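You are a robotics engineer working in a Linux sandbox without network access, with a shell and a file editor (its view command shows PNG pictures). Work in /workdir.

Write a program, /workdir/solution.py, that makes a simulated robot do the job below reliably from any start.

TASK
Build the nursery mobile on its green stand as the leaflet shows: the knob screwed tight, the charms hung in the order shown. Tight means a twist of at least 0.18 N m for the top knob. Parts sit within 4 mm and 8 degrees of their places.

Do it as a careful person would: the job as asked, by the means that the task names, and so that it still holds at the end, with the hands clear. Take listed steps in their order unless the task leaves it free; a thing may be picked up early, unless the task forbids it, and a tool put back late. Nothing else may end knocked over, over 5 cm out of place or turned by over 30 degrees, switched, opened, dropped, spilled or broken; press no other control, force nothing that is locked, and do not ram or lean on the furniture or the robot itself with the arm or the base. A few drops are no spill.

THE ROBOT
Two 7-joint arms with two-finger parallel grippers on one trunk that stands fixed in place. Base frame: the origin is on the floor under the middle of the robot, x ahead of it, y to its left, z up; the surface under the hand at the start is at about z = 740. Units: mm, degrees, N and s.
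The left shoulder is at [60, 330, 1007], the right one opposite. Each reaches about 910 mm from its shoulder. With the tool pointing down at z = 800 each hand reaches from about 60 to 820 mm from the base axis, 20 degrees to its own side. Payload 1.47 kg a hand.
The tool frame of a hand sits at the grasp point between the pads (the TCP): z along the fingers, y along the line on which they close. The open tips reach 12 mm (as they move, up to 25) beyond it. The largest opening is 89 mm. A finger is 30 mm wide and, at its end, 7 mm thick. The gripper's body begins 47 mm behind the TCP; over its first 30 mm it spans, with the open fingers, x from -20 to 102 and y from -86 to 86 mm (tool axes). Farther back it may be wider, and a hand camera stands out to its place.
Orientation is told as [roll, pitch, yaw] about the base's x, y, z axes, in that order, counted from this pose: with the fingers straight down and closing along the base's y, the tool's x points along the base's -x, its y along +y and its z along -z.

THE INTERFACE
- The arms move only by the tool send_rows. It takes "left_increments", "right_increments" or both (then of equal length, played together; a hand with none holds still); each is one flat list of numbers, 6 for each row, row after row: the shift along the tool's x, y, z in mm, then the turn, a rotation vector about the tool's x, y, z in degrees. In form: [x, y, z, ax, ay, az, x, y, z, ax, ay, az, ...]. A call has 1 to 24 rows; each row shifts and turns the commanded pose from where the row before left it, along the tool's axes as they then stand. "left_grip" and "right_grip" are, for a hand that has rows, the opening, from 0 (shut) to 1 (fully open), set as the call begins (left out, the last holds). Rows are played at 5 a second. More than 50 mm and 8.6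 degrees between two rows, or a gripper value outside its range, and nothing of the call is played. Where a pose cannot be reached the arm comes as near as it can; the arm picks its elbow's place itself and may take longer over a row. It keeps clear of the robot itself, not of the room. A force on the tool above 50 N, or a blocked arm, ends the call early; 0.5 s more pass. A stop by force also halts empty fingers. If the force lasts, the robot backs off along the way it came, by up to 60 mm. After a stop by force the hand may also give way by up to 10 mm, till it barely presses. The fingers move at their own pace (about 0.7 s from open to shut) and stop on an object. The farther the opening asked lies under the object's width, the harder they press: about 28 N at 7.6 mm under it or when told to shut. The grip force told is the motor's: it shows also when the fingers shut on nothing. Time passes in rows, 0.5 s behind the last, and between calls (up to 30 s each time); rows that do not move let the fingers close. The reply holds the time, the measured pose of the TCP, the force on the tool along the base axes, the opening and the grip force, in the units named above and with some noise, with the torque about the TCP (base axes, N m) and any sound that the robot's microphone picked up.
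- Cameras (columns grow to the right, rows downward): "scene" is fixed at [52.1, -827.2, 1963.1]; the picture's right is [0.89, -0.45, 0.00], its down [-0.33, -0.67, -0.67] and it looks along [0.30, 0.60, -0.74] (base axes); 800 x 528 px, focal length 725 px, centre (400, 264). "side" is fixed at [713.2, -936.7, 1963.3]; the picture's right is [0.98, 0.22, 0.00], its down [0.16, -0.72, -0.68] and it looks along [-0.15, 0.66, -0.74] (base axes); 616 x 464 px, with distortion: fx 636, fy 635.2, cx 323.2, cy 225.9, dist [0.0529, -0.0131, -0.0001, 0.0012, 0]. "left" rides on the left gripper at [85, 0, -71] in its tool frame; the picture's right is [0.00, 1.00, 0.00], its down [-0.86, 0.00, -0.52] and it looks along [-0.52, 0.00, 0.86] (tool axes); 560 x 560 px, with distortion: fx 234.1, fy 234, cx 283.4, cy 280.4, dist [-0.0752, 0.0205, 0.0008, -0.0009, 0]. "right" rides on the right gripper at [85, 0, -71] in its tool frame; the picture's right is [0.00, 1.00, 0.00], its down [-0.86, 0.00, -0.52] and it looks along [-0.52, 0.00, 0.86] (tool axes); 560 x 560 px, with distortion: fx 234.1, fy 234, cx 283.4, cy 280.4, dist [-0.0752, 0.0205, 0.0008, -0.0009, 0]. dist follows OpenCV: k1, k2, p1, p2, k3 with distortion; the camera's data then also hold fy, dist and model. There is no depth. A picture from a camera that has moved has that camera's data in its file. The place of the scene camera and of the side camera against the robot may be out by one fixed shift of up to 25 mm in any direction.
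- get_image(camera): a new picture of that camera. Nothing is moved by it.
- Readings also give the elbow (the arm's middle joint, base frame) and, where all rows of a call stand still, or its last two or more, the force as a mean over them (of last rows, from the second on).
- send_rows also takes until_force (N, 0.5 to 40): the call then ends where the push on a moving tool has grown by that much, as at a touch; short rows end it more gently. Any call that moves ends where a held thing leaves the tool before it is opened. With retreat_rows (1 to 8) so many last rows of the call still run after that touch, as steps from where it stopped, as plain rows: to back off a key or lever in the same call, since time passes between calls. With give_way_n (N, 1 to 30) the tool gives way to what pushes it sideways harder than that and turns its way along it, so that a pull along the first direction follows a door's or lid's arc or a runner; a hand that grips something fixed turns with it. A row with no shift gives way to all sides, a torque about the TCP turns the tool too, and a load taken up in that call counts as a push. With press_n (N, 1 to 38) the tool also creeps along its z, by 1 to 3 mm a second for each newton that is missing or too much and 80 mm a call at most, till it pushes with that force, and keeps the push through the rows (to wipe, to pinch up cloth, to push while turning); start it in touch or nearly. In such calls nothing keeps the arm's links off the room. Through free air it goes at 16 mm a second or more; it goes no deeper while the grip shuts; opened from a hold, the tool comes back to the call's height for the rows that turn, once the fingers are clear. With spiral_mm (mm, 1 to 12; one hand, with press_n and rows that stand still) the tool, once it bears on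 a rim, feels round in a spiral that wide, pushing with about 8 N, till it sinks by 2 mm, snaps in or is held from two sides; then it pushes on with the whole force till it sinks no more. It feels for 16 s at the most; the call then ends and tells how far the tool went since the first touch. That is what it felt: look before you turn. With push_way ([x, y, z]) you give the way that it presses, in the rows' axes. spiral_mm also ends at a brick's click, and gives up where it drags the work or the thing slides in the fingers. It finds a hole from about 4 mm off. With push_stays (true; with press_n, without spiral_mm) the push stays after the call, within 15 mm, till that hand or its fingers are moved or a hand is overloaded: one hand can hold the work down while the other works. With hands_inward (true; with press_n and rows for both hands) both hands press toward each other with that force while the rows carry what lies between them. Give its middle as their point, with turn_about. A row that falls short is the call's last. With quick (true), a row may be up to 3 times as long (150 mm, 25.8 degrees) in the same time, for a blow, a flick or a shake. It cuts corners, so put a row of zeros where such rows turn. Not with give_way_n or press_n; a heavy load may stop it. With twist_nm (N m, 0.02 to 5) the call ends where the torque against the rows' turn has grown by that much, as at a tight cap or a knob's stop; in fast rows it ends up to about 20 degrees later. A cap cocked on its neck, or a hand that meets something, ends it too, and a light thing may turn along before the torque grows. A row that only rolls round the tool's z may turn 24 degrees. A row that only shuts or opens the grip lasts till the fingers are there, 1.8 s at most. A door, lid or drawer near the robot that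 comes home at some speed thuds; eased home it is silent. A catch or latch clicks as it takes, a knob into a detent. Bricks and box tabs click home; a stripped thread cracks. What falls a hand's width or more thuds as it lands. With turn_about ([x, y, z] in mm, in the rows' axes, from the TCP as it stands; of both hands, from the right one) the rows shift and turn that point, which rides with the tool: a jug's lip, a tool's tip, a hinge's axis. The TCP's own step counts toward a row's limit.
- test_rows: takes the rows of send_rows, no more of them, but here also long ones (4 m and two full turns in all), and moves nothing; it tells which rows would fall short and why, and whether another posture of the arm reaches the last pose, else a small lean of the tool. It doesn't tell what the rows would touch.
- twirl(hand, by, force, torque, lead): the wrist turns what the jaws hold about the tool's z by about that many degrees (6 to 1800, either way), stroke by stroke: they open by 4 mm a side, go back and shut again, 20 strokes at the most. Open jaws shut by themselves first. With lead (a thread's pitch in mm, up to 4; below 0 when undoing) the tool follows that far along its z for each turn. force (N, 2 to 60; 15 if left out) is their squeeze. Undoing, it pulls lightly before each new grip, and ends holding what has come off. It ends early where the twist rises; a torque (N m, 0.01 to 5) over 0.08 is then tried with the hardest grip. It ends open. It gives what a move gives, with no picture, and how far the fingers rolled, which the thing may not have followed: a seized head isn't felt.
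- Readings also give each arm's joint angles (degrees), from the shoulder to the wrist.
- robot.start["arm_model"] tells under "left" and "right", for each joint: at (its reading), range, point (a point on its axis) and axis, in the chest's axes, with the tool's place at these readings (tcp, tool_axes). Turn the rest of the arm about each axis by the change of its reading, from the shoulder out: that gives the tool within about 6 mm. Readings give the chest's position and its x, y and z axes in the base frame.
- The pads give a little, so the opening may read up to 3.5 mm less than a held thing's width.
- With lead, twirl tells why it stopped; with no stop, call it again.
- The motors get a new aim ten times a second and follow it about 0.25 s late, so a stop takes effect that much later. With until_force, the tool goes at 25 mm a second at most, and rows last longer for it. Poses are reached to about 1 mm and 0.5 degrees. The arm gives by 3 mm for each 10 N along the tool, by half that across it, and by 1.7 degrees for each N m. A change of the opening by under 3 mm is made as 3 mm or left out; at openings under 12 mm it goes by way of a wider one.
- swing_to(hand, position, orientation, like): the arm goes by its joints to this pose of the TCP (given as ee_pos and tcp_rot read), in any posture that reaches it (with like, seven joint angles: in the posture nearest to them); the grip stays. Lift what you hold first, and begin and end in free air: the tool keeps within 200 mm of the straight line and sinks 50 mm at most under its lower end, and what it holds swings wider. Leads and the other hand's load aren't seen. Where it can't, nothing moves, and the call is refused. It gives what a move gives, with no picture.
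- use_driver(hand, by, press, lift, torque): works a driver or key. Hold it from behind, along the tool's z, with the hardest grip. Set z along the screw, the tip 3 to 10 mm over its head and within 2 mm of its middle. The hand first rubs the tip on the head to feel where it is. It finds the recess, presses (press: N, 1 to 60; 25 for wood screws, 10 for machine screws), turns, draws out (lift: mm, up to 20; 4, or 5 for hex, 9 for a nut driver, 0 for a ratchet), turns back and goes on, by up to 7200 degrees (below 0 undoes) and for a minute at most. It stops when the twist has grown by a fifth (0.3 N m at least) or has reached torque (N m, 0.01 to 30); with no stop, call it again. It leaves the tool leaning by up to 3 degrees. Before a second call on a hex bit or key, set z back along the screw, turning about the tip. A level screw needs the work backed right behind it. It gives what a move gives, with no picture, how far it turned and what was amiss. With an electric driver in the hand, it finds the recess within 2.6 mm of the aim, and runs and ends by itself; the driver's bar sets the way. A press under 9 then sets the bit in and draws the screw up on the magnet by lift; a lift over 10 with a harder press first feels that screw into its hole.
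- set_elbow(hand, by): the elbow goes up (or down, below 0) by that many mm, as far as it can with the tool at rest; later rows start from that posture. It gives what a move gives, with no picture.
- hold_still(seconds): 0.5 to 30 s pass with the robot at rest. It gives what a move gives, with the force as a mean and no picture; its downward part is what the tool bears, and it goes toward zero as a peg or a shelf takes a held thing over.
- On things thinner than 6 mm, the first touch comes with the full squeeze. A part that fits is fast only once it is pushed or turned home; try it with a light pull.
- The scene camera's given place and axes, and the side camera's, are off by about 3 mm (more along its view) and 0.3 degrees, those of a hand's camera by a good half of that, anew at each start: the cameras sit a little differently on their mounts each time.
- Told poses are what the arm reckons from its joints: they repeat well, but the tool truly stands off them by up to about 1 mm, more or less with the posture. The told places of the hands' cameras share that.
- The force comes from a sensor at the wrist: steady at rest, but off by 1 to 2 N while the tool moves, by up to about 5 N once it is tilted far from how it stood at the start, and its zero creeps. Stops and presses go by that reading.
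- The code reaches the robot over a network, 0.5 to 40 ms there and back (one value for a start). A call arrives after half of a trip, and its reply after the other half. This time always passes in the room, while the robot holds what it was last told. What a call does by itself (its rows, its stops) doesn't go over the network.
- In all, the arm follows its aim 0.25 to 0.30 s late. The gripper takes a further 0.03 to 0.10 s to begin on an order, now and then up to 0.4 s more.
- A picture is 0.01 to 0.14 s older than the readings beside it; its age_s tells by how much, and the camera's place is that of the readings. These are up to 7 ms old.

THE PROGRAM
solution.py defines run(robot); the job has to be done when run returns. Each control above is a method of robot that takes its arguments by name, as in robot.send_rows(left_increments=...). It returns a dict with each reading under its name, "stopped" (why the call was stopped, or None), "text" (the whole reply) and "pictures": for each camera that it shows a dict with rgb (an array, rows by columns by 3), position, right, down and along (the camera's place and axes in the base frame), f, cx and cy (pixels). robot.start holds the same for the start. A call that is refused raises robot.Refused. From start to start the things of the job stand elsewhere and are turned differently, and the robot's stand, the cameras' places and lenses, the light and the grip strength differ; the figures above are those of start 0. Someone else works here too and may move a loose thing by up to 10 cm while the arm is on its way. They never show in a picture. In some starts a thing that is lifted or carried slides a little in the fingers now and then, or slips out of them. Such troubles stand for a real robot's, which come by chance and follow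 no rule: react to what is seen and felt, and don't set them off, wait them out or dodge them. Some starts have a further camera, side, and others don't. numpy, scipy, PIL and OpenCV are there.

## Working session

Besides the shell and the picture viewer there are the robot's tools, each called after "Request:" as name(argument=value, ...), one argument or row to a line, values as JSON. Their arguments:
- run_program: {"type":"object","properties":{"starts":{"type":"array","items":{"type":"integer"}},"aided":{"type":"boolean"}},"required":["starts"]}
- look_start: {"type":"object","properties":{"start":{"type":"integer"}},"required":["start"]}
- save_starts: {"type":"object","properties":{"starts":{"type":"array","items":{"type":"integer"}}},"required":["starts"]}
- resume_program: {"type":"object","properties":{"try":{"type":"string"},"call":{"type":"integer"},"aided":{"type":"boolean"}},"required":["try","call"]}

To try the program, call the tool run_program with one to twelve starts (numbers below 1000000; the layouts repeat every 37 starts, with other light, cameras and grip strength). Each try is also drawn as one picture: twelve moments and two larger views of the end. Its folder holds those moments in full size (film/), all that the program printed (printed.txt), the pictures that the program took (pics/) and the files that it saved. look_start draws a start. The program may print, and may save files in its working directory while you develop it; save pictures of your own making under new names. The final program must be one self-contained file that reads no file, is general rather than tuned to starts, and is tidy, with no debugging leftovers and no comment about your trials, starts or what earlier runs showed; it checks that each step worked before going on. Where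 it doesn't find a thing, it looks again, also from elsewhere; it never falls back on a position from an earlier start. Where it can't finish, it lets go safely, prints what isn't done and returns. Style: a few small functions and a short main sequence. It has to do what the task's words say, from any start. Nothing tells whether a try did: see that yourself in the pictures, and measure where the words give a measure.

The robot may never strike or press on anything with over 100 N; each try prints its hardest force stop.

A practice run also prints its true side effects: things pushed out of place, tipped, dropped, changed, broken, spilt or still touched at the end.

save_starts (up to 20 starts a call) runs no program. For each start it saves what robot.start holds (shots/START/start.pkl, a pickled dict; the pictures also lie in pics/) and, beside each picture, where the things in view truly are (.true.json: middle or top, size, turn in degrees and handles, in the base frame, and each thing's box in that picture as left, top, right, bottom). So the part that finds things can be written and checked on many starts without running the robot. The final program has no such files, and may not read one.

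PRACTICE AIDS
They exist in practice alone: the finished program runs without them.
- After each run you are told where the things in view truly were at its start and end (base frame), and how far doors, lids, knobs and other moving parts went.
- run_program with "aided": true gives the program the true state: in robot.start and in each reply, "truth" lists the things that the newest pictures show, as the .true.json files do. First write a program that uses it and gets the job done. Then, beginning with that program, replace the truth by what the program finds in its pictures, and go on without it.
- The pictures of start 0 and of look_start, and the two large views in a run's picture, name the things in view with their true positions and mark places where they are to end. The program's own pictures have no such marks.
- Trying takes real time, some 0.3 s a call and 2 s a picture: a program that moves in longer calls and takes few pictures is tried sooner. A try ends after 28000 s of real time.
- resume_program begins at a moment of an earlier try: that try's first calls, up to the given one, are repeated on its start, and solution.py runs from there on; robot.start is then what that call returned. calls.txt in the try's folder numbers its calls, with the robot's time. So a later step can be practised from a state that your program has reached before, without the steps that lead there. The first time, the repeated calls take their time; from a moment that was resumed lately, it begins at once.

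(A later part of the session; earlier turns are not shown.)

```bash
cd /workdir; cat dev/p3_vision.py dev/p4_hands.py
```

```text
# ---------------------------------------------------------------- vision

class View:
    """A hand camera's picture, its pose, and the things known to stand in front of it."""

    def __init__(self, picture, opening, offset=np.zeros(3), wood=None):
        self.eye = frame(*picture['position'])
        axes = np.array([picture['right'], picture['down'], picture['along']]).T
        self.eye[:3, :3] = Rotation.from_matrix(axes).as_matrix()
        self.tool = self.eye @ inv(CAMERA)
        self.eye[:3, 3] += self.tool[:3, :3] @ offset
        self.focal = np.array([picture['f'], picture.get('fy', picture['f'])])
        self.centre = np.array([picture['cx'], picture['cy']])
        self.distortion = picture.get('dist', np.zeros(5))
        self.rgb = cv2.GaussianBlur(picture['rgb'].astype(np.float32) / 255, (0, 0), 0.7)
        self.lab = cv2.cvtColor(self.rgb, cv2.COLOR_RGB2Lab)
        self.near = [(fingers_only(round(opening)), self.tool)]
        self.wood = self.table_colour() if wood is None else wood
        red, green, blue = np.moveaxis(np.log(self.rgb + 0.01) - self.wood, -1, 0)
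        misfit = [np.min([np.hypot(red - green - r, blue - green - b) for r, b in shades], axis=0)
                  for shades in COLOURS.values()]
        self.labels = np.where(green > -0.75, np.argmin(misfit, axis=0), -1)

    def project(self, points):
        local = (points - self.eye[:3, 3]) @ self.eye[:3, :3]
        x, y = np.moveaxis(local[..., :2] / np.maximum(local[..., 2:], 1e-3), -1, 0).clip(-3, 3)
        k1, k2, p1, p2, k3 = self.distortion
        r = x * x + y * y
        gain = 1 + r * (k1 + r * (k2 + r * k3))
        return np.stack([x * gain + 2 * p1 * x * y + p2 * (r + 2 * x * x),
                         y * gain + p1 * (r + 2 * y * y) + 2 * p2 * x * y], -1) * self.focal + self.centre

    def shows(self, points, covers=()):
        """Which points lie in the picture, above the gripper's body and behind nothing known."""
        u, v = self.project(points).T
        seen = (u > 6) & (u < self.rgb.shape[1] - 6) & (v > 6) & (v < self.centre[1] + 0.66 * self.focal[1])
        seen[seen] = ~covered(points[seen], self.eye[:3, 3], [*self.near, *covers])
        return seen

    def pixels(self, image, points):
        u, v = self.project(points).round().astype(int).T
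        return image[v.clip(0, len(image) - 1), u.clip(0, image.shape[1] - 1)]

    def table_colour(self):
        points = box(np.arange(500, 700, 5), np.arange(-500, 500, 5), [TABLE])
        return np.log(np.median(self.pixels(self.rgb, points[self.shows(points)]), axis=0) + 0.01)

    def coloured(self, points, colour, covers=()):
        """Which points are seen in this colour, or in one of several named in a string."""
        hit = np.isin(self.pixels(self.labels, points), [list(COLOURS).index(c) for c in colour.split()])
        hit[hit] = self.shows(points[hit], covers)
        return hit

    def outline(self, shape, pose, covers):
        """The points and tangents of a shape's edges that the picture shows, unless they are too few."""
        points, tangents = shape.outline(apply(inv(pose), self.eye[:3, 3]))
        seen = self.shows(apply(pose, points), covers)
        return (points[seen], tangents[seen]) if seen.sum() >= max(10, 0.2 * len(points)) else None

    def edge_offsets(self, points, tangents, spread):
        """For model edge samples: pixels, their normals, offsets to the picture's edges and their contrast."""
        pixel = self.project(points)
        along = self.project(points + 0.5 * tangents) - pixel
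        along /= norm(along, axis=1, keepdims=True) + 1e-9
        normal = along[:, ::-1] * (1, -1)
        steps = np.arange(-2 * spread - 2, 2 * spread + 2.1, 0.5)
        profile = 0
        for side in (-1, 0, 1):
            grid = ((pixel + side * along)[:, None] + steps[:, None] * normal[:, None]).astype(np.float32)
            profile = profile + cv2.remap(self.lab, grid, None, cv2.INTER_CUBIC) / 3
        slope = norm(profile[:, 3:] - profile[:, :-3], axis=2) / 1.5
        before, middle, after = slope[:, :-2], slope[:, 1:-1], slope[:, 2:]
        where = steps[1:-4] + 0.75 + 0.25 * (before - after) / np.minimum(before - 2 * middle + after, -1e-6)
        merit = ((middle >= before) & (middle > after)) * np.tanh(middle / 6) * np.exp(-(where / spread) ** 2 / 2)
        best = np.arange(len(points)), merit.argmax(1)
        return pixel, normal, where[best].clip(-20, 20), middle[best] * (merit[best] > 0)


def fit(views, shape, guess, doubt, axes=np.eye(3), covers=(), spread=4.0):
    """Moves a shape from a guess, doubted by six deviations, onto the pictures' edges.

    Returns the share of its visible edges that the pictures bear out, and the pose.
    """
    change, support = np.zeros(6), 0.0
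    stiffness = np.diag(1 / np.maximum(doubt, 1e-3) ** 2)
    for step, width in enumerate(np.geomspace(spread, 1.0, 9)):
        pose = nudged(guess, change, axes)
        if step % 3 == 0:
            outlines = [(view, *edges) for view in views if (edges := view.outline(shape, pose, covers))]
            if not outlines:
                return 0.0, guess
        probes = [nudged(guess, change + d, axes) for d in 0.1 * np.eye(6)]
        rows = []
        for view, points, tangents in outlines:
            pixel, normal, offset, contrast = view.edge_offsets(apply(pose, points), tangents @ pose[:3, :3].T, width)
            rows.append([offset, contrast, *(10 * ((view.project(apply(p, points)) - pixel) * normal).sum(1) for p in probes)])
        offset, contrast, *slopes = np.hstack(rows)
        weight = np.tanh(contrast / 6) / (1 + (offset / width * 2) ** 2) * 300 / max(len(offset), 40)
        pull = slopes * weight
        change += np.linalg.solve(pull @ np.transpose(slopes) + stiffness, pull @ offset - stiffness @ change)
        support = np.mean((contrast > 1.5) & (abs(offset) < 1.0))
    return support, nudged(guess, change, axes)


def colour_share(views, points, colour, covers):
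    """How much of what the views show of these points has the colour."""
    return (sum(view.coloured(points, colour, covers).sum() for view in views)
            / max(sum(view.shows(points, covers).sum() for view in views), 1))


def match(views, shape, colour, guess, doubt, axes=np.eye(3), covers=(), spread=4.0):
    """Fits a shape and scores it from 0 to 1 by its edges and its colour; returns (score, pose)."""
    support, pose = fit(views, shape, guess, doubt, axes, covers, spread)
    return support * min(1.0, colour_share(views, apply(pose, shape.core), colour, covers) / 0.8), pose


def best_of(trials, enough):
    """The best (score, pose) of a series, which is cut short by one that is good enough."""
    best = 0.0, None
    for trial in trials:
        if best[1] is None or trial[0] > best[0] + 0.03:
            best = trial
        if best[0] > enough:
            break
    return best


def apart(matches, shape):
    """The (score, pose) pairs that are the best at their places, the best first."""
    kept, middle = [], shape.core.mean(0)
    for score, pose in sorted(matches, key=itemgetter(0), reverse=True):
        if all(norm(apply(pose, middle) - apply(other, middle)) > 30 for _, other in kept):
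            kept.append((score, pose))
    return kept


def template(solids, half, cell):
    """A kernel that rewards the solids' footprint and charges for a band around it."""
    inside = np.zeros((2 * half + 1, 2 * half + 1), np.uint8)
    for solid in solids:
        cv2.fillConvexPoly(inside, cv2.convexHull((solid[:, 1::-1] / cell + half).round().astype(np.int32)), 1)
    around = cv2.dilate(inside, np.ones((9, 9), np.uint8)) - inside
    return inside / inside.sum() - around / around.sum()


def guesses(view, shape, colour, rests, area, covers=(), count=3, cell=2.5):
    """Poses where a shape, in one of its rests, best matches a patch of its colour.

    The rests are poses over the origin at one height; area is (x0, x1, y0, y1).
    """
    height = apply(rests[0], shape.solids[0])[:, 2].mean()
    layers = [[s for s in (apply(rest, s) for s in shape.solids) if abs(s[:, 2].mean() - height) < 25] for rest in rests]
    half = int(norm(np.vstack(layers[0])[:, :2], axis=1).max() / cell) + 6
    xs, ys = (np.arange(low - half * cell, high + half * cell, cell) for low, high in (area[:2], area[2:]))
    patch = view.coloured(box(xs, ys, [height]), colour, covers).reshape(len(xs), len(ys)).astype(np.float32)
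    scores = [cv2.filter2D(patch, -1, template(solids, half, cell))[half:-half, half:-half] for solids in layers]
    best, which = np.max(scores, axis=0), np.argmax(scores, axis=0)
    xs, ys, poses = xs[half:-half], ys[half:-half], []
    while len(poses) < count and best.max() > 0.15:
        i, j = np.unravel_index(best.argmax(), best.shape)
        poses.append(frame(xs[i], ys[j]) @ rests[which[i, j]])
        best[np.hypot(xs[:, None] - xs[i], ys - ys[j]) < 16] = 0
    return poses


def colour_field(views, colour, covers, area):
    """A function that tells for points in space how much the views see a patch of the colour there."""
    xs, ys = np.arange(area[0], area[1], 2), np.arange(area[2], area[3], 2)
    patches = []
    for view in views:
        patch = view.coloured(box(xs, ys, [TABLE]), colour, covers).reshape(len(xs), -1).astype(np.float32)
        patches.append(np.pad(cv2.GaussianBlur(patch, (0, 0), 1.5) - cv2.blur(patch, (61, 61)), 1))

    def field(points):
        total = 0
        for view, patch in zip(views, patches):
            eye = view.eye[:3, 3]
            reach = (eye[2] - TABLE) / (eye[2] - points[..., 2])
            i, j = (((eye[k] + (points[..., k] - eye[k]) * reach - area[2 * k]) / 2 + 1.5).astype(int) for k in (0, 1))
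            total = total + patch[i.clip(0, len(xs) + 1), j.clip(0, len(ys) + 1)]
        return total - np.maximum(TABLE + 1 - points[..., 2], 0)

    return field


def tumbled_guesses(field, shape, area, count=30):
    """Poses, turned any way at all, in which a shape best fills a colour field; found by climbing from random ones."""
    rng = np.random.default_rng(0)
    middle = shape.core.mean(0)
    core = rng.choice(shape.core - middle, 80)

    def placed(turns, places):
        return core @ turns.transpose(0, 2, 1) + places[:, None]

    seeds = rng.uniform((area[0], area[2], TABLE), (area[1], area[3], 945), (1000000, 3))
    seeds = seeds[np.argsort(-field(seeds))[:400]]
    turns = Rotation.random(30000, rng).as_matrix()
    places = rng.choice(seeds, len(turns)) - np.einsum('nij,nj->ni', turns, rng.choice(core, len(turns)))
    scores = field(placed(turns, places)).mean(1)
    turns, places, scores = (values[np.argsort(-scores)[:300]] for values in (turns, places, scores))
    for step in np.geomspace(8, 1, 150):
        twist = rng.normal(0, step, places.shape) * 40 / np.sqrt(core.var(0).sum() - core.var(0))
        new_turns = turns @ Rotation.from_rotvec(twist, degrees=True).as_matrix()
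        new_places = places + rng.normal(0, step / 2, places.shape)
        new_scores = field(placed(new_turns, new_places)).mean(1)
        gains = new_scores > scores
        turns[gains], places[gains], scores[gains] = new_turns[gains], new_places[gains], new_scores[gains]
    points, poses = placed(turns, places), []
    while len(poses) < count and scores.max() > 0.3:
        k = scores.argmax()
        poses.append(np.vstack([np.c_[turns[k], places[k] - turns[k] @ middle], (0, 0, 0, 1)]))
        scores[norm(points - points[k], axis=2).max(1) < 7] = 0
    return poses


# ---------------------------------------------------------------- the hands

CLEAR = 965.0       # the height at which fingers and loads pass over the work

# A grasp is the tool's pose in the part's frame. With a proper one the part can be mounted, with an
# exact one it can be handed over, and with any other it can only be laid down elsewhere.
Grasp = namedtuple('Grasp', 'pose width opening proper exact')


def excess(value, easy, limit):
    """A cost that is 0 up to the easy value, 1 at the limit, and steep beyond it."""
    share = max(0.0, (value - easy) / (limit - easy))
    return share ** 2 + 15 * max(0.0, share - 1)


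def heading_of(pose):
    """Where the camera's side of the tool points once the tool is swung upright."""
    return bearing((pose[0, 0] - pose[1, 1], pose[1, 0] + pose[0, 1]))


def lean_of(pose):
    return 180 - tilt_of(pose)


def rows_between(start, goal, pace):
    """The rows of a straight move with an even turn."""
    turn = turn_between(start, goal)
    count = int(max(distance(start, goal) / pace, norm(turn) / 8)) + 1
    shift = apply(inv(start), goal[:3, 3]) / count
    return [np.r_[Rotation.from_rotvec(-turn * k / count, degrees=True).apply(shift), turn / count]
            for k in range(count)]


class Hand:
    """One arm with its gripper and its camera; load is the part it holds, at held in the tool frame."""

    def __init__(self, robot, side):
        self.robot, self.side, self.sign = robot, side, 1 if side == 'left' else -1
        self.shoulder = np.add(robot.start['chest position'], (60, 330 * self.sign, 0))
        self.offset, self.wood = np.zeros(3), None
        self.load = self.held = self.grasp = None
        self.note(robot.start)

    def note(self, reply):
        position, angles = reply[f'{self.side}_ee_pos'], reply[f'{self.side}_tcp_rot']
        self.pose = frame(*position, *angles[::-1]) @ np.diag([-1.0, 1, -1, 1])
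        self.opening, self.stopped = reply[f'{self.side}_gripper_width'], reply.get('stopped')
        self.elbow, self.joints = reply[f'{self.side}_elbow'], reply[f'{self.side}_joint angles']

    def call(self, control, **arguments):
        try:
            self.note(control(**arguments))
        except self.robot.Refused as refusal:
            raise Trouble(f'the {self.side} arm refuses: {refusal}') from refusal

    def azimuth(self, pose):
        return bearing(pose[:3, 3] - self.shoulder)

    def twist(self, pose):
        """About where the last joint stands at a pose."""
        azimuth = self.azimuth(pose)
        sideways = np.degrees(np.arcsin(np.clip(pose[:3, 2] @ frame(yaw=azimuth)[:3, 1], -1, 1)))
        return wrap(heading_of(pose) - azimuth + 0.9 * sideways)

    def effort(self, pose):
        """0 for an easy pose; 1 near the end of the arm's reach or of the wrist's travel."""
        wrist = pose[:3, 3] - 247 * pose[:3, 2] - self.shoulder
        along = wrist @ pose[:3, 2]
        stretch = np.hypot(along, np.sqrt(wrist @ wrist - along ** 2) - 76)
        return excess(stretch, 600, 638) + excess(-stretch, -280, -220) + excess(abs(self.twist(pose)), 130, 160)

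    def send(self, rows, **options):
        self.call(self.robot.send_rows, **{f'{self.side}_increments': np.ravel(rows).tolist()}, **options)
        if self.load and self.opening < min(self.grasp.width / 3, 4):
            part, self.load = self.load, None
            part.last_seen = self.pose[:3, 3]
            raise Trouble(f'the {part.name} has slipped out of the fingers')

    def grip(self, opening):
        self.send(np.zeros(6), **{f'{self.side}_grip': min(opening / 89, 1.0)})

    def move(self, *goals, pace=40.0, **options):
        """Goes straight through the goals; tells whether it got there without a stop."""
        rows = [row for a, b in zip((self.pose, *goals), goals) for row in rows_between(a, b, pace)]
        for k in range(0, len(rows), 24):
            self.send(rows[k:k + 24], **options)
            if self.stopped:
                return False
        return True

    def settle(self, goal, within=0.4):
        """Takes out what is left of the way to a near goal."""
        for _ in range(4):
            if distance(self.pose, goal) < within and norm(turn_between(self.pose, goal)) < within:
                return
            if not self.move(goal, pace=20):
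                break
        if distance(self.pose, goal) > within + 2 or norm(turn_between(self.pose, goal)) > within + 3:
            raise Trouble(f'the {self.side} hand cannot reach its place')

    def feel(self, goal, force=6.0, within=1.0):
        """Goes gently to a goal that should be free."""
        if not self.move(goal, pace=10, until_force=force):
            raise Trouble(f'the {self.side} hand met something on its way')
        self.settle(goal, within)

    def headroom(self, pose):
        """How far over the work the gripper and the load are at a pose."""
        load = bottom(self.load.shape, pose @ self.held) if self.load else np.inf
        return min(bottom(gripper(round(self.opening)), pose), load) - CLEAR

    def above(self, pose):
        return raised(pose, -self.headroom(pose))

    def travel(self, goal, within=4):
        """Rises clear of the work and goes to a pose up there, the way round that the wrist allows."""
        if self.headroom(self.pose) < -3 and not self.move(self.above(self.pose), pace=25):
            raise Trouble(f'the {self.side} hand is caught')
        if abs(self.joints[2]) > 50 and lean_of(self.pose) < 55:    # a wound-up shoulder would throw the elbow outward
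            self.move(raised(self.pose, max(0, 55 - self.headroom(self.pose))))
            with suppress(Trouble):
                self.swing(self.pose)
        middle = (self.pose + goal) / 2
        middle = aimed(middle[:3, 3], middle[:3, 2])
        middle = middle @ frame(yaw=self.twist(middle) - (self.twist(self.pose) + self.twist(goal)) / 2)
        if not self.move(raised(middle, max(0, -self.headroom(middle))), goal):
            raise Trouble(f'the {self.side} hand met something on its way')
        if abs(apply(inv(frame(*self.shoulder, self.azimuth(goal))), self.elbow)[1]) > 70 and lean_of(goal) < 55:
            self.call(self.robot.set_elbow, hand=self.side, by=200)
        self.settle(goal, within)

    def swing(self, goal):
        """Goes by the joints to a pose, with the elbow up."""
        turn = Rotation.from_matrix(goal[:3, :3] * (-1, 1, -1)).as_euler('xyz', degrees=True)
        like = [-self.sign * self.azimuth(goal), -10, 0, 125, 0, 45, self.sign * self.twist(goal)]
        self.call(self.robot.swing_to, hand=self.side, position=goal[:3, 3].tolist(), orientation=turn.tolist(), like=like)

    def picture(self):
        return self.robot.get_image(camera=self.side)['pictures'][self.side]

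    def look(self, at_load=False):
        view = View(self.picture(), self.opening, self.offset, self.wood)
        if self.load and not at_load:
            view.near.append((self.load.shape, view.tool @ self.held))
        return view

    def calibrate(self):
        """Takes the camera's true place from the open fingers and its colour cast from the table."""
        view = View(self.picture(), self.opening)
        view.near, self.wood = [], view.wood
        support, pose = fit([view], open_finger_edges(), view.tool, [3, 3, 3, 0, 0, 0], view.tool[:3, :3], spread=7)
        if support > 0.6:
            self.offset = -apply(inv(view.tool), pose[:3, 3])
        return support > 0.6

    def look_at(self, pose, point, covers=()):
        """Looks from above, with the tool turned as in pose, past the fingers and the covers at a point."""
        pose = self.above(pose)
        eye, patch = pose @ CAMERA, point + box((-20, 0, 20), (-20, 0, 20), [0])
        options = []
        for side, up in product((-0.35, 0.35), (0.12, 0.45)):
            ray = eye[:3, :3] @ (side, -up, 1)
            place = frame(*(point - eye[:3, 3] - ray * (point[2] - eye[2, 3]) / ray[2])) @ pose
            hidden = covered(patch, (place @ CAMERA)[:3, 3], covers).mean()
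            options.append((self.effort(place) + 2 * up + 4 * hidden + abs(place[1, 3]) / 2000, place))
        self.travel(min(options, key=itemgetter(0))[1], within=40)
        return self.look()
```

```bash
cd /workdir; cat dev/p5_bench.py dev/p6_plan.py
```

```text
# ---------------------------------------------------------------- the bench

Grip = namedtuple('Grip', 'width x floor headings leans')    # floor: the height of the pads' lowest corner
Handle = namedtuple('Handle', 'solid axis headings')         # where a part may be pinched; headings count from its axis
ROUND, SQUARE, ACROSS = range(0, 360, 30), range(0, 360, 90), (0, 180)
FLAT, LOOSE, HANGING = np.array([[8, 8, 0, 0, 0, 8], [4, 4, 1.5, 3, 3, 5], [4, 4, 0.3, 3, 3, 8]])    # doubts about a pose
SURE, LIKELY = 0.62, 0.5                                      # the scores that make a match, anywhere and where expected
KNOB_RESTS = [frame(), frame(pitch=180), *(frame(yaw=yaw, pitch=121) for yaw in ROUND)]
RACKED, HUNG = 865.0, 920.0                                   # the heights of a charm in its rack and on the mobile


def turned(height, yaws):
    return [frame(z=height, yaw=yaw) for yaw in yaws]


class Thing:
    """Something on the table: how it looks, how it is laid out, how it is gripped and where it is.

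    Turned by flip, it looks nearly the same.
    """

    def __init__(self, name, shape, colour='', rests=(), grip=None, handles=(), flip=np.eye(4)):
        self.name, self.shape, self.colour, self.rests = name, shape, colour, rests
        self.grip, self.handles, self.flip = grip, handles, flip
        self.pose = self.last_seen = self.lay = None
        self.handled = self.mounted = False
        self.shut_in = 0    # how often no hand could get at it

    def middle(self):
        return apply(self.pose, self.shape.solids[0].mean(0))

    def hangs_at(self, height):
        return self.name in CHARMS and abs(self.pose[2, 3] - height) < 6 and tilt_of(self.pose) < 12

    def grasps(self):
        """The grasps with which the part can be mounted."""
        width, x, floor, headings, leans = self.grip
        return [Grasp(pads_at(frame(x, 0, floor, heading), width, lean), width, width + 22, True, True)
                for heading, lean in product(headings, leans)]

    def pinches(self, pose, others=()):
        """The grasps by which the part can be picked up as it lies at a pose, among other things."""
        for (solid, axis, headings), roll, lean in product(self.handles, (0, -30, 30), (0, 20, 40, 55, -15, -28)):
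            points = apply(pose, solid)
            for heading in headings:
                middle = frame(*points.mean(0), bearing(pose[:3, axis]) + heading, 0, roll)
                across = apply(inv(middle), points)[:, 1]
                width = round(np.ptp(across))
                if width > 66:
                    continue
                place = pads_at(middle @ frame(lean / 7.5, across.min() + width / 2, -7), width, lean)
                room = min(min(bottom(fingers, place) - TABLE, gap(fingers, place, others))
                           for fingers in (fingers_only(width), fingers_only(width + 15)))
                place = raised(place, max(0, 2.5 - room))
                if room > -4 and gap(gripper(width + 4), place, [(self.shape, pose)]) > 0:
                    yield Grasp(inv(pose) @ place, width, width + 15, False, headings is ACROSS and roll == 0)


def kit():
    """The stand, the hub, the knob, the arms and the charms."""
    stand = Thing('stand', STAND, 'green wood', turned(TABLE, [0]), Grip(26, 0, 128, ROUND, (0, 15, 30, 45)))
    hub = Thing('hub', HUB, 'white', turned(TABLE, range(0, 90, 10)), Grip(56, 0, 5, SQUARE, (0, 15, 30)),
                [Handle(HUB.solids[0], axis, ACROSS) for axis in range(3)], frame(z=22, roll=180))
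    knob = Thing('knob', KNOB, 'white', turned(TABLE, [0]), Grip(28, 0, 9.5, ROUND, (0, 15, 30)),
                 [Handle(KNOB.solids[0], 2, ACROSS)])
    bars = box((-7, 7), (-6, 6), (0, 8)), ARM.solids[0], box((88, 104), (-12, 12), (0, 8))
    arms = [Thing('arm', ARM, 'green', turned(770, range(-60, 61, 6)), Grip(12, 41.5, -6, [0], (0, 10, 20, 30)),
                  [Handle(bar, 0, ACROSS) for bar in bars], frame(z=8, roll=180)) for _ in range(4)]
    charms = [Thing(name, shape, name, (), Grip(16, 0, 4.5, [0], (15, 25, 35, 45)),
                    [Handle(lathe((1.5, -42), (1.5, 0)), 2, ACROSS), Handle(BEAD.solids[0], 2, ACROSS),
                     Handle(np.vstack(shape.solids[2:]), 2, ROUND)], frame(yaw=180))
              for name, shape in CHARMS.items()]
    return stand, hub, knob, arms, charms


class Bench:
    """The two hands and what is known of the things on the table."""

    def __init__(self, robot):
        self.left, self.right = self.hands = Hand(robot, 'left'), Hand(robot, 'right')
        self.stand, self.hub, self.knob, self.arms, self.charms = kit()
        self.leaflet = Thing('leaflet', LEAFLET, 'white', turned(TABLE, range(-20, 21, 4)))
        self.rack, self.board, self.wall = Thing('rack', RACK), Thing('board', BOARD), Thing('wall', WALL)
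        self.parts = [self.hub, *self.arms, self.knob, *self.charms]
        self.things = [self.stand, *self.parts, self.leaflet, self.rack, self.board, self.wall]
        self.area = self.site = None
        self.tight = False

    def around(self, *left_out):
        """The (shape, pose) pairs of all other things whose place is known."""
        return [(t.shape, t.pose) for t in self.things if t.pose is not None and t not in left_out]

    def covers(self, thing):
        """What may hide a thing; the board only lies under things."""
        return self.around(thing, self.board)

    def other(self, hand):
        return self.right if hand is self.left else self.left

    def holder(self, part):
        return next((hand for hand in self.hands if hand.load is part), None)

    def park(self, hand):
        """Takes a hand out of the other's way; a load stays over the table."""
        rest = tool(540, 420 * hand.sign, 1100) if hand.load else tool(330, 450 * hand.sign, 1100)
        if distance(hand.pose, rest) > 30:
            hand.travel(rest)

    def wake(self):
        """Brings both hands over the table, elbows up, and calibrates their cameras, unless that is done."""
        if all(hand.wood is not None for hand in self.hands):
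            return
        for hand in self.hands if self.left.pose[1, 3] < 150 else self.hands[::-1]:
            hand.grip(89)
            hand.swing(tool(510, 330 * hand.sign, 1090, 0, 15))
        for hand in self.hands:
            for y in (330, 250, 400):
                hand.travel(tool(620, y * hand.sign, 1090, 0, 50))
                if hand.calibrate():
                    break

    def survey(self):
        """Pictures of the whole table, each part of it from two sides."""
        views = []
        for hand, ys in ((self.right, [-330]), (self.left, [380, 70])):
            for y, (x, lean) in product(ys, ((620, 50), (510, 15))):
                hand.travel(tool(x, y, 1090, 0, lean))
                views.append(hand.look())
            self.park(hand)
        return views

    def look_around(self, spot):
        """Nearer pictures of one spot of the table, from as many sides as a hand can get to."""
        hand = min(self.hands, key=lambda h: norm(spot - h.shoulder) + 200 * bool(h.load))
        self.park(self.other(hand))
        views = []
        for side in range(45, 360, 90):
            x, y, _ = apply(frame(*spot, hand.azimuth(frame(*spot)) + side), (130, 0, 0))
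            pose = frame(x, min(y, self.area[3] - 120), 0, hand.azimuth(frame(x, y))) @ tool(-64, 0, 1030, 0, 15)
            pose = raised(pose, max(0, -hand.headroom(pose)))
            if hand.effort(pose) < 1 and gap(gripper(89), pose, self.around()) > 10:
                hand.travel(pose)
                views.append(hand.look())
        return views

    def find(self, views, thing, count=2, cell=2.5, area=None):
        """The matches of a thing, laid out as it should be, that are apart from each other; the best first."""
        covers = self.covers(thing)
        found = []
        for view in views:
            for guess in guesses(view, thing.shape, thing.colour.replace(' wood', ''), thing.rests,
                                 area or self.area, covers, count, cell):
                score, pose = match([view], thing.shape, thing.colour, guess, [4 * cell, 4 * cell, 0, 0, 0, 10],
                                    covers=covers, spread=1.6 * cell)
                core = apply(pose, thing.shape.core)
                found.append((score * np.any([v.coloured(core, thing.colour, covers) for v in views], 0).mean(), pose))
        return apart(found, thing.shape)

    def place(self, views, thing, least=SURE, **search):
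        """Sets a thing's pose if it is seen laid out as it should be, and tells whether it is."""
        found = self.find(views, thing, **search)
        thing.pose = found[0][1] if found and found[0][0] > least else None
        return thing.pose is not None

    def search(self, views, part, area, count, hints=()):
        """The matches of a part that may lie any way at all; the best first."""
        alike = [(t.shape, t.pose) for t in self.things
                 if t.pose is not None and (part.colour in t.colour or t is self.leaflet)]
        poses = tumbled_guesses(colour_field(views, part.colour, alike, area), part.shape, area, count)
        if part is self.knob and poses:
            spot = apply(poses[0], KNOB.core.mean(0))
            poses += [self.stand.pose @ KNOB_START, *(laid(KNOB, turn, spot) for turn in KNOB_RESTS)]

        def trial(guess):
            score, pose = match(views, part.shape, part.colour, guess, [4, 4, 4, 8, 8, 8], covers=self.covers(part))
            return score * (bottom(part.shape, pose) > TABLE - 5), pose

        found = apart(map(trial, [*poses, *hints]), part.shape)
        return apart(found + [trial(pose @ part.flip) for _, pose in found[:1]], part.shape)

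    def locate(self, part, views=()):
        """Finds a part that has fallen or been laid down: roughly in these views, then from near."""
        part.pose, part.handled = None, True
        rough = [pose for score, pose in self.search(views, part, self.area, 20)[:2] if score > 0.3] if views else []
        spots = [apply(pose, part.shape.core.mean(0)) for pose in rough] + [part.last_seen] * (part.last_seen is not None)
        for spot in spots:
            area = max(spot[0] - 250, self.area[0] - 20), spot[0] + 250, spot[1] - 250, spot[1] + 250
            near = self.look_around(spot)
            found = self.search(near, part, area, 30, rough) if len(near) > 1 else []
            if found and found[0][0] > LIKELY + 0.05:
                pose = found[0][1]
                if part is self.hub and tilt_of(pose) > 90:    # its sockets go right through
                    pose = pose @ part.flip
                pose = squared(pose) if part in self.arms else level(pose) if tilt_of(pose) < 6 else pose
                sunk = TABLE - bottom(part.shape, pose)
                part.pose = raised(pose, sunk) if sunk > -3 else pose
                part.last_seen = part.middle()
                return
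        raise Trouble(f'the {part.name} is not to be seen')

    def find_table(self, views):
        """The table's front edge, the wall at its left end, and the leaflet."""
        xs, ys = np.arange(250.0, 900, 5), np.arange(-600.0, 900, 5)
        wood = np.any([v.coloured(box(xs, ys, [TABLE]), 'wood') for v in views], 0).reshape(len(xs), -1)
        front, left = xs[wood.sum(1) > 0.4 * wood.sum(1).max()][0], ys[wood.sum(0) > 20][-1]
        self.area, self.wall.pose = (front, 900, -600, left), frame(0, left, TABLE)
        if not self.place(views, self.leaflet, 0.3, count=1, cell=5, area=(650, 950, 0, left)):
            raise Trouble('the leaflet is not to be seen')

    def find_mobile(self, views):
        """The stand, and with it whatever is mounted on it."""
        mounted = [(part, part.pose) for part in self.parts if part.mounted]
        for part, _ in mounted:
            part.pose = None
        seen = self.place(views, self.stand, 0.45)
        for part, pose in mounted:
            part.pose = pose
        if not seen:
            raise Trouble('the stand is not to be seen')
        if mounted:
            starts = turned(890, yaw_of(self.hub.pose) + np.arange(-42, 43, 6))
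            self.move_mobile(max((match([view], HUB, 'white green', frame(*self.stand.pose[:2, 3]) @ start, [2, 2, 0, 0, 0, 4])
                                  for view in views for start in starts), key=itemgetter(0))[1])
        for arm in self.arms:
            if arm.mounted and not self.knob.mounted:
                arm.mounted = colour_share(views, apply(arm.pose, ARM.core), 'green', self.covers(arm)) > 0.5

    def move_mobile(self, hub):
        """Takes the stand and all that is mounted along with a new pose of the hub."""
        change = level(hub) @ inv(level(self.hub.pose))
        for part in self.parts:
            if part.mounted:
                part.pose = change @ part.pose
        self.hub.pose, self.stand.pose = hub, at_height(level(hub), TABLE)

    def find_arms(self, views, arms):
        """The arms on their board, which lies under them."""
        found = [pose for score, pose in self.find(views, arms[0], count=6) if score > SURE][:len(arms)]
        for arm, pose in zip(arms, found):
            arm.pose = pose
        if len(found) == 4 or found and self.board.pose is None:
            middle = np.mean(found, 0) @ frame(56.5)
            self.board.pose = frame(*middle[:2, 3], TABLE, yaw_of(middle))

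    def find_charms(self, views, charms):
        """The full rack by its row of beads, and the charms in its slots by their colours."""
        row = Thing('row of charms', BEAD_ROW, ' '.join(CHARMS), turned(RACKED, range(-45, 46, 3)))
        if not any(charm.handled for charm in self.charms) and self.place(views, row):
            self.rack.pose = row.pose
        if self.rack.pose is None:
            raise Trouble('the rack is not to be seen')
        for charm in charms:
            share, pose = max(((colour_share(views, apply(slot, BEAD.core), charm.colour, ()), slot)
                               for slot in (self.rack.pose @ frame(y=y) for y in SLOTS)), key=itemgetter(0))
            charm.pose = pose if share > 0.4 else None

    def forget(self, *things):
        """Forgets where these things and the loose parts are; returns the latter."""
        loose = [part for part in self.parts if not part.mounted and not self.holder(part)]
        for thing in (*things, *loose):
            thing.pose = None
        return loose

    def take_stock(self):
        """Looks over the table and finds everything anew."""
        views = self.survey()
        self.forget(self.stand, self.leaflet)
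        self.find_table(views)
        self.find_mobile(views)
        loose = self.forget()
        self.find_charms(views, [charm for charm in self.charms if charm in loose])
        if arms := [arm for arm in self.arms if not arm.handled]:
            self.find_arms(views, arms)
        for part in (self.knob, self.hub):
            if not part.handled:
                self.place(views, part)
        for part in loose:
            if part.pose is None:
                self.locate(part, views)
        if self.knob in loose:    # on its stud it may have caught the thread, and must not be pulled at
            self.knob.mounted = distance(self.knob.pose, self.stand.pose @ KNOB_START) < 8 and tilt_of(self.knob.pose) < 10

    def sees(self, views, thing, doubt=FLAT, axes=np.eye(3)):
        """Refines a thing's pose from these views; tells whether it is seen where it should be."""
        shape = BEAD if thing.hangs_at(RACKED) else thing.shape
        if shape in (STAND, KNOB, BEAD) and tilt_of(thing.pose) < 10:
            doubt = doubt * (1, 1, 1, 1, 1, 0)
        steps = np.diag(np.where(doubt > 10, doubt, np.minimum(doubt, 4)))
        changes = [np.zeros(6)] + [sign * step for step in steps if step.any() for sign in (1, -1)]
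        score, pose = best_of((match(views, shape, thing.colour, nudged(thing.pose, change, thing.pose[:3, :3]), doubt,
                                     axes, self.covers(thing), spread=5) for change in changes), 0.88)
        if score > LIKELY and thing is self.hub and thing.mounted:
            self.move_mobile(pose)
        elif score > LIKELY:
            thing.pose = pose
        return score > LIKELY

    def spots(self, hand, pose, thing, doubt):
        """Looks for a thing where it should be, from more sides if one look leaves doubt."""
        return (self.sees([hand.look_at(pose, thing.middle(), self.covers(thing))], thing, doubt)
                or self.sees(self.look_around(thing.middle()), thing, doubt))

    def sight(self, views, thing, *doubts):
        if not self.sees(views, thing, *doubts):
            raise Trouble(f'the {thing.name} is not where it should be')


# ---------------------------------------------------------------- planning

HOOKS = {'heart': 180, 'moon': 90, 'cloud': 0, 'star': -90}    # clockwise from above, as on the leaflet
MOBILE = Shape([lathe((138, 85), (138, 215))], spacing=10)     # the room that the finished mobile takes
HARD = 4.0                                                     # a plan that costs more is not tried
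WAYS = np.vstack([(0, 0, 65), *(np.c_[circle(out, count=12), np.full(12, 60)] for out in (50, 110, 170))])    # from a part
TURNS = Rotation.random(3000, np.random.default_rng(0)).as_matrix()


def cheapest(options, further):
    """The least (cost, option), where the slow further cost is worked out only as needed."""
    least, best = np.inf, None
    for cost, option in sorted(options, key=itemgetter(0)):
        if cost >= min(least - 0.05, 3 * HARD):
            break
        cost += further(option)
        if cost < least:
            least, best = cost, option
    return least, best


def reach(hand, part, grasp, place):
    """The cost for a hand of holding a part at a place, and over it."""
    lowest = part.grip.floor if part.shape is STAND else part.shape.skin[:, 2].min()
    pose = place @ grasp.pose
    return (max(hand.effort(pose), hand.effort(raised(pose, CLEAR - lowest - place[2, 3])))
            + (lean_of(pose) / 85) ** 2 + excess(lean_of(pose), 50, 62) + (hand.twist(pose) / 400) ** 2)


def nearest_goal(hand, part, grasp, goals):
    """The least (cost, goal) of mounting a part so held."""
    return min(((reach(hand, part, grasp, goal) if grasp.proper else np.inf, goal) for goal in goals), key=itemgetter(0))


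def access(bench, hand, part, grasp):
    """The least (cost, way) of bringing a part out from between the other things: along the way, then straight up."""
    others, pose, shape = bench.around(part), part.pose @ grasp.pose, gripper(grasp.opening)

    def path(way, step):
        return [way * s for s in np.arange(0, 1, step / norm(way))] + [way + (0, 0, z) for z in range(0, 150, 2 * step)]

    def crowding(way):
        room = min(gap(fingers_only(grasp.opening), frame(*shift) @ pose, [(part.shape, part.pose)]) for shift in path(way, 6)[:7]) * 3
        for x, y, z in path(way, 20):
            room = min(room, gap(shape, frame(x, y, max(z, 10)) @ pose, others)) if room > 0 else room
        if room > 0 and part is not bench.stand and part.pose[2, 3] < RACKED - 10:
            swept = np.vstack([apply(frame(*shift) @ part.pose, part.shape.skin[::3]) for shift in path(way, 5)[7:]])
            room = min(room, *(other.gaps(apply(inv(place), swept)).min() + 5 for other, place in others))
        return excess(-room, -11, -3)

    def detour(way):
        out = frame(*way) @ pose
        return 0.5 + norm(way) / 200 + hand.effort(raised(out, 180)) + excess(bench.area[0] - out[0, 3], -80, 0)

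    if gap(shape, raised(pose, 10), others) < 0:
        return np.inf, WAYS[0]
    return cheapest(((detour(way) if way[:2].any() else 0, way) for way in WAYS), crowding)


def meeting(holds):
    """The least (cost, pose) of a part in the air that two hands hold by these (hand, grasp) pairs."""
    middle = np.mean([grasp.pose[:3, 3] for _, grasp in holds], 0)
    strains = sum((np.arccos(TURNS @ grasp.pose[:3, 2] @ (0.3, -0.74 * hand.sign, -0.6)) / 1.2) ** 4 for hand, grasp in holds)

    def pose(turn):
        return np.vstack([np.c_[turn, (560, 0, 1080) - turn @ middle], (0, 0, 0, 1)])

    def effort(place):
        return sum(hand.effort(place @ grasp.pose) + excess(abs(hand.twist(place @ grasp.pose)), 95, 135)
                   for hand, grasp in holds)

    return cheapest(((strain, pose(turn)) for strain, turn in zip(strains, TURNS) if strain < 1.2), effort)


def passing(bench, giver, part, pinch, goals):
    """The least (cost, grasp) with which the other hand can take a part over and mount it."""
    taker = bench.other(giver)

    def further(grasp):
        room = gap(gripper(pinch.opening), pinch.pose, [(gripper(grasp.opening), grasp.pose @ frame(z=-z)) for z in (0, 40)])
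        return excess(-room, -10, -3) + (meeting([(giver, pinch), (taker, grasp)])[0] if room > 1 else HARD)

    options = [(nearest_goal(taker, part, grasp, goals)[0], grasp) for grasp in part.grasps()]
    return cheapest((option for option in options if option[0] < 2), further)


def plan_pick(bench, part, goals):
    """The best (hand, grasp) for a loose part: to mount it, else to hand it over, else to lay it down anew."""
    def options(grasps):
        for grasp, hand in product(grasps, bench.hands):
            cost = reach(hand, part, grasp, part.pose)
            if cost < HARD and bottom(gripper(grasp.width), part.pose @ grasp.pose) > TABLE + 1:
                onward = nearest_goal(hand, part, grasp, goals)[0]
                yield cost + min(onward, 2.5) + 2.5 * (not grasp.exact), (hand, grasp, cost, onward > 2.5)

    def further(option):
        hand, grasp, cost, indirect = option
        crowding = access(bench, hand, part, grasp)[0]
        if cost + crowding > HARD + 1 or indirect and part is bench.stand:
            return np.inf
        return crowding + (min(passing(bench, hand, part, grasp, goals)[0], 2.5) if indirect and grasp.exact else 0)

    plan = cheapest(options(part.grasps()), further)
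    if plan[0] > 2.5:
        plan = min(plan, cheapest(options(part.pinches(part.pose, bench.around(part))), further), key=itemgetter(0))
    if plan[1] is None:
        part.shut_in += 1
        raise Trouble(f'no hand can get at the {part.name}')
    return plan[1][:2]


def free_spot(bench, hand):
    """Where to lay a hand's load: clear of all else and of the mobile's site, and in reach of the other hand."""
    part, helper = hand.load, bench.other(hand)
    lay = laid(part.shape, part.lay, np.zeros(2))
    pinches = [pinch for pinch in part.pinches(lay) if pinch.exact][:6]
    others = bench.around(part) + [(MOBILE, bench.site), (MOBILE, raised(bench.site, -85))]
    spots = box(np.arange(bench.area[0] + 75, 820, 25), np.arange(-400, 500, 25), [TABLE + 10])
    options = []
    for x, y, _ in spots[np.min([shape.gaps(apply(inv(pose), spots)) for shape, pose in others], 0) > 45]:
        for place in (frame(x, y, 0, yaw) @ lay for yaw in range(0, 360, 45)):
            if (cost := reach(hand, part, hand.grasp, place)) < 2:
                cost += min([2.5, *(reach(helper, part, pinch, place) for pinch in pinches)]) + (wrap(yaw_of(place)) / 250) ** 2
                options.append((cost + excess(bench.area[0] - x, -140, -70), place))
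    cost, place = cheapest(options, lambda p: excess(-gap(part.shape, p, others), -45, -15) + excess(
        -min(gap(gripper(89), raised(p @ hand.grasp.pose, z), others) for z in (0, 80, 160)), -20, -3))
    if cost > 2 * HARD:
        raise Trouble(f'there is no room to lay the {part.name} down')
    return place


def sockets(hub):
    return [level(hub @ frame(yaw=yaw) @ SOCKET) for yaw in SQUARE]


def socket_for(hub, charm):
    return level(hub) @ frame(yaw=HOOKS[charm.name]) @ SOCKET


def hook(arm, charm, out=0.0):
    """Where a charm hangs on an arm, or that far out of its fork; all the charms face one way."""
    return level(arm @ HOOK) @ frame(out, yaw=-HOOKS[charm.name])


def beside(arm, charm):
    """Where a charm comes down past the end of its arm."""
    return hook(arm, charm, 35) if HOOKS[charm.name] % 180 == 0 else hook(arm, charm, 30) @ frame(-32)


def in_the_way(bench, site):
    """The loose parts that lie too near a site, or that no hand could get at with the work standing there."""
    def free(part, work):
        return any(reach(hand, part, grasp, part.pose) < 2
                   and all(gap(gripper(grasp.opening), raised(part.pose @ grasp.pose, z), [(work, site)]) > 5 for z in (10, 70, 130))
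                   for hand, grasp in product(bench.hands, part.grasps()))

    return [part for part, work, least in ((bench.hub, STAND, 120), (bench.knob, MOBILE, 175))
            if part.pose is not None and (norm((part.pose - site)[:2, 3]) < least or not free(part, work))]


def site_cost(bench, site):
    """How hard it is to build the mobile with its stand at this pose."""
    def least(part, goal):
        return min(reach(hand, part, grasp, goal) + (0 if part.pose is None else reach(hand, part, grasp, part.pose))
                   for hand in bench.hands for grasp in part.grasps())

    def room(shape, pose, *things):
        return gap(shape, pose, [(thing.shape, thing.pose) for thing in things if thing.pose is not None])

    inset, hub = site[0, 3] - bench.area[0], site @ HUB_SEAT
    cost = (excess(-inset, -85, -70) + 0.6 * excess(-inset, -175, -70) + excess(-room(MOBILE, site, bench.wall), -70, -30)
            + excess(-room(MOBILE, site, bench.leaflet), -55, -25) + excess(-room(MOBILE, site, bench.rack), -65, -35)
            + min(hand.effort(site @ frame(z=260) @ tool(0, 0, 0)) for hand in bench.hands))
    if distance(site, bench.stand.pose) > 1:
        cost += excess(-room(STAND, site, bench.board), -25, -10)
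    if cost < HARD:
        cost += 1.2 * len(in_the_way(bench, site)) + sum(least(bench.arms[0], socket) for socket in sockets(hub)) / 2
        for charm in bench.charms:
            down = beside(socket_for(hub, charm), charm)
            cost += min(least(charm, down), HARD) + excess(-room(charm.shape, down, bench.rack, bench.leaflet), -35, -20)
    return cost


def choose_site(bench):
    """Where the stand should be, turned as the mobile will face: where it is, if that will do."""
    def site(x, y):
        return frame(x, y, TABLE, bench.left.azimuth(frame(x, y)) + 47)

    here = site(*bench.stand.pose[:2, 3])
    others = [site(x, y) for x in range(int(bench.area[0]) + 85, 780, 20) for y in range(-160, 400, 20)]
    options = [(0, here)] + [(1.5 + distance(here, other) / 250, other) for other in others]
    return cheapest(options, lambda option: site_cost(bench, option))[1]
```

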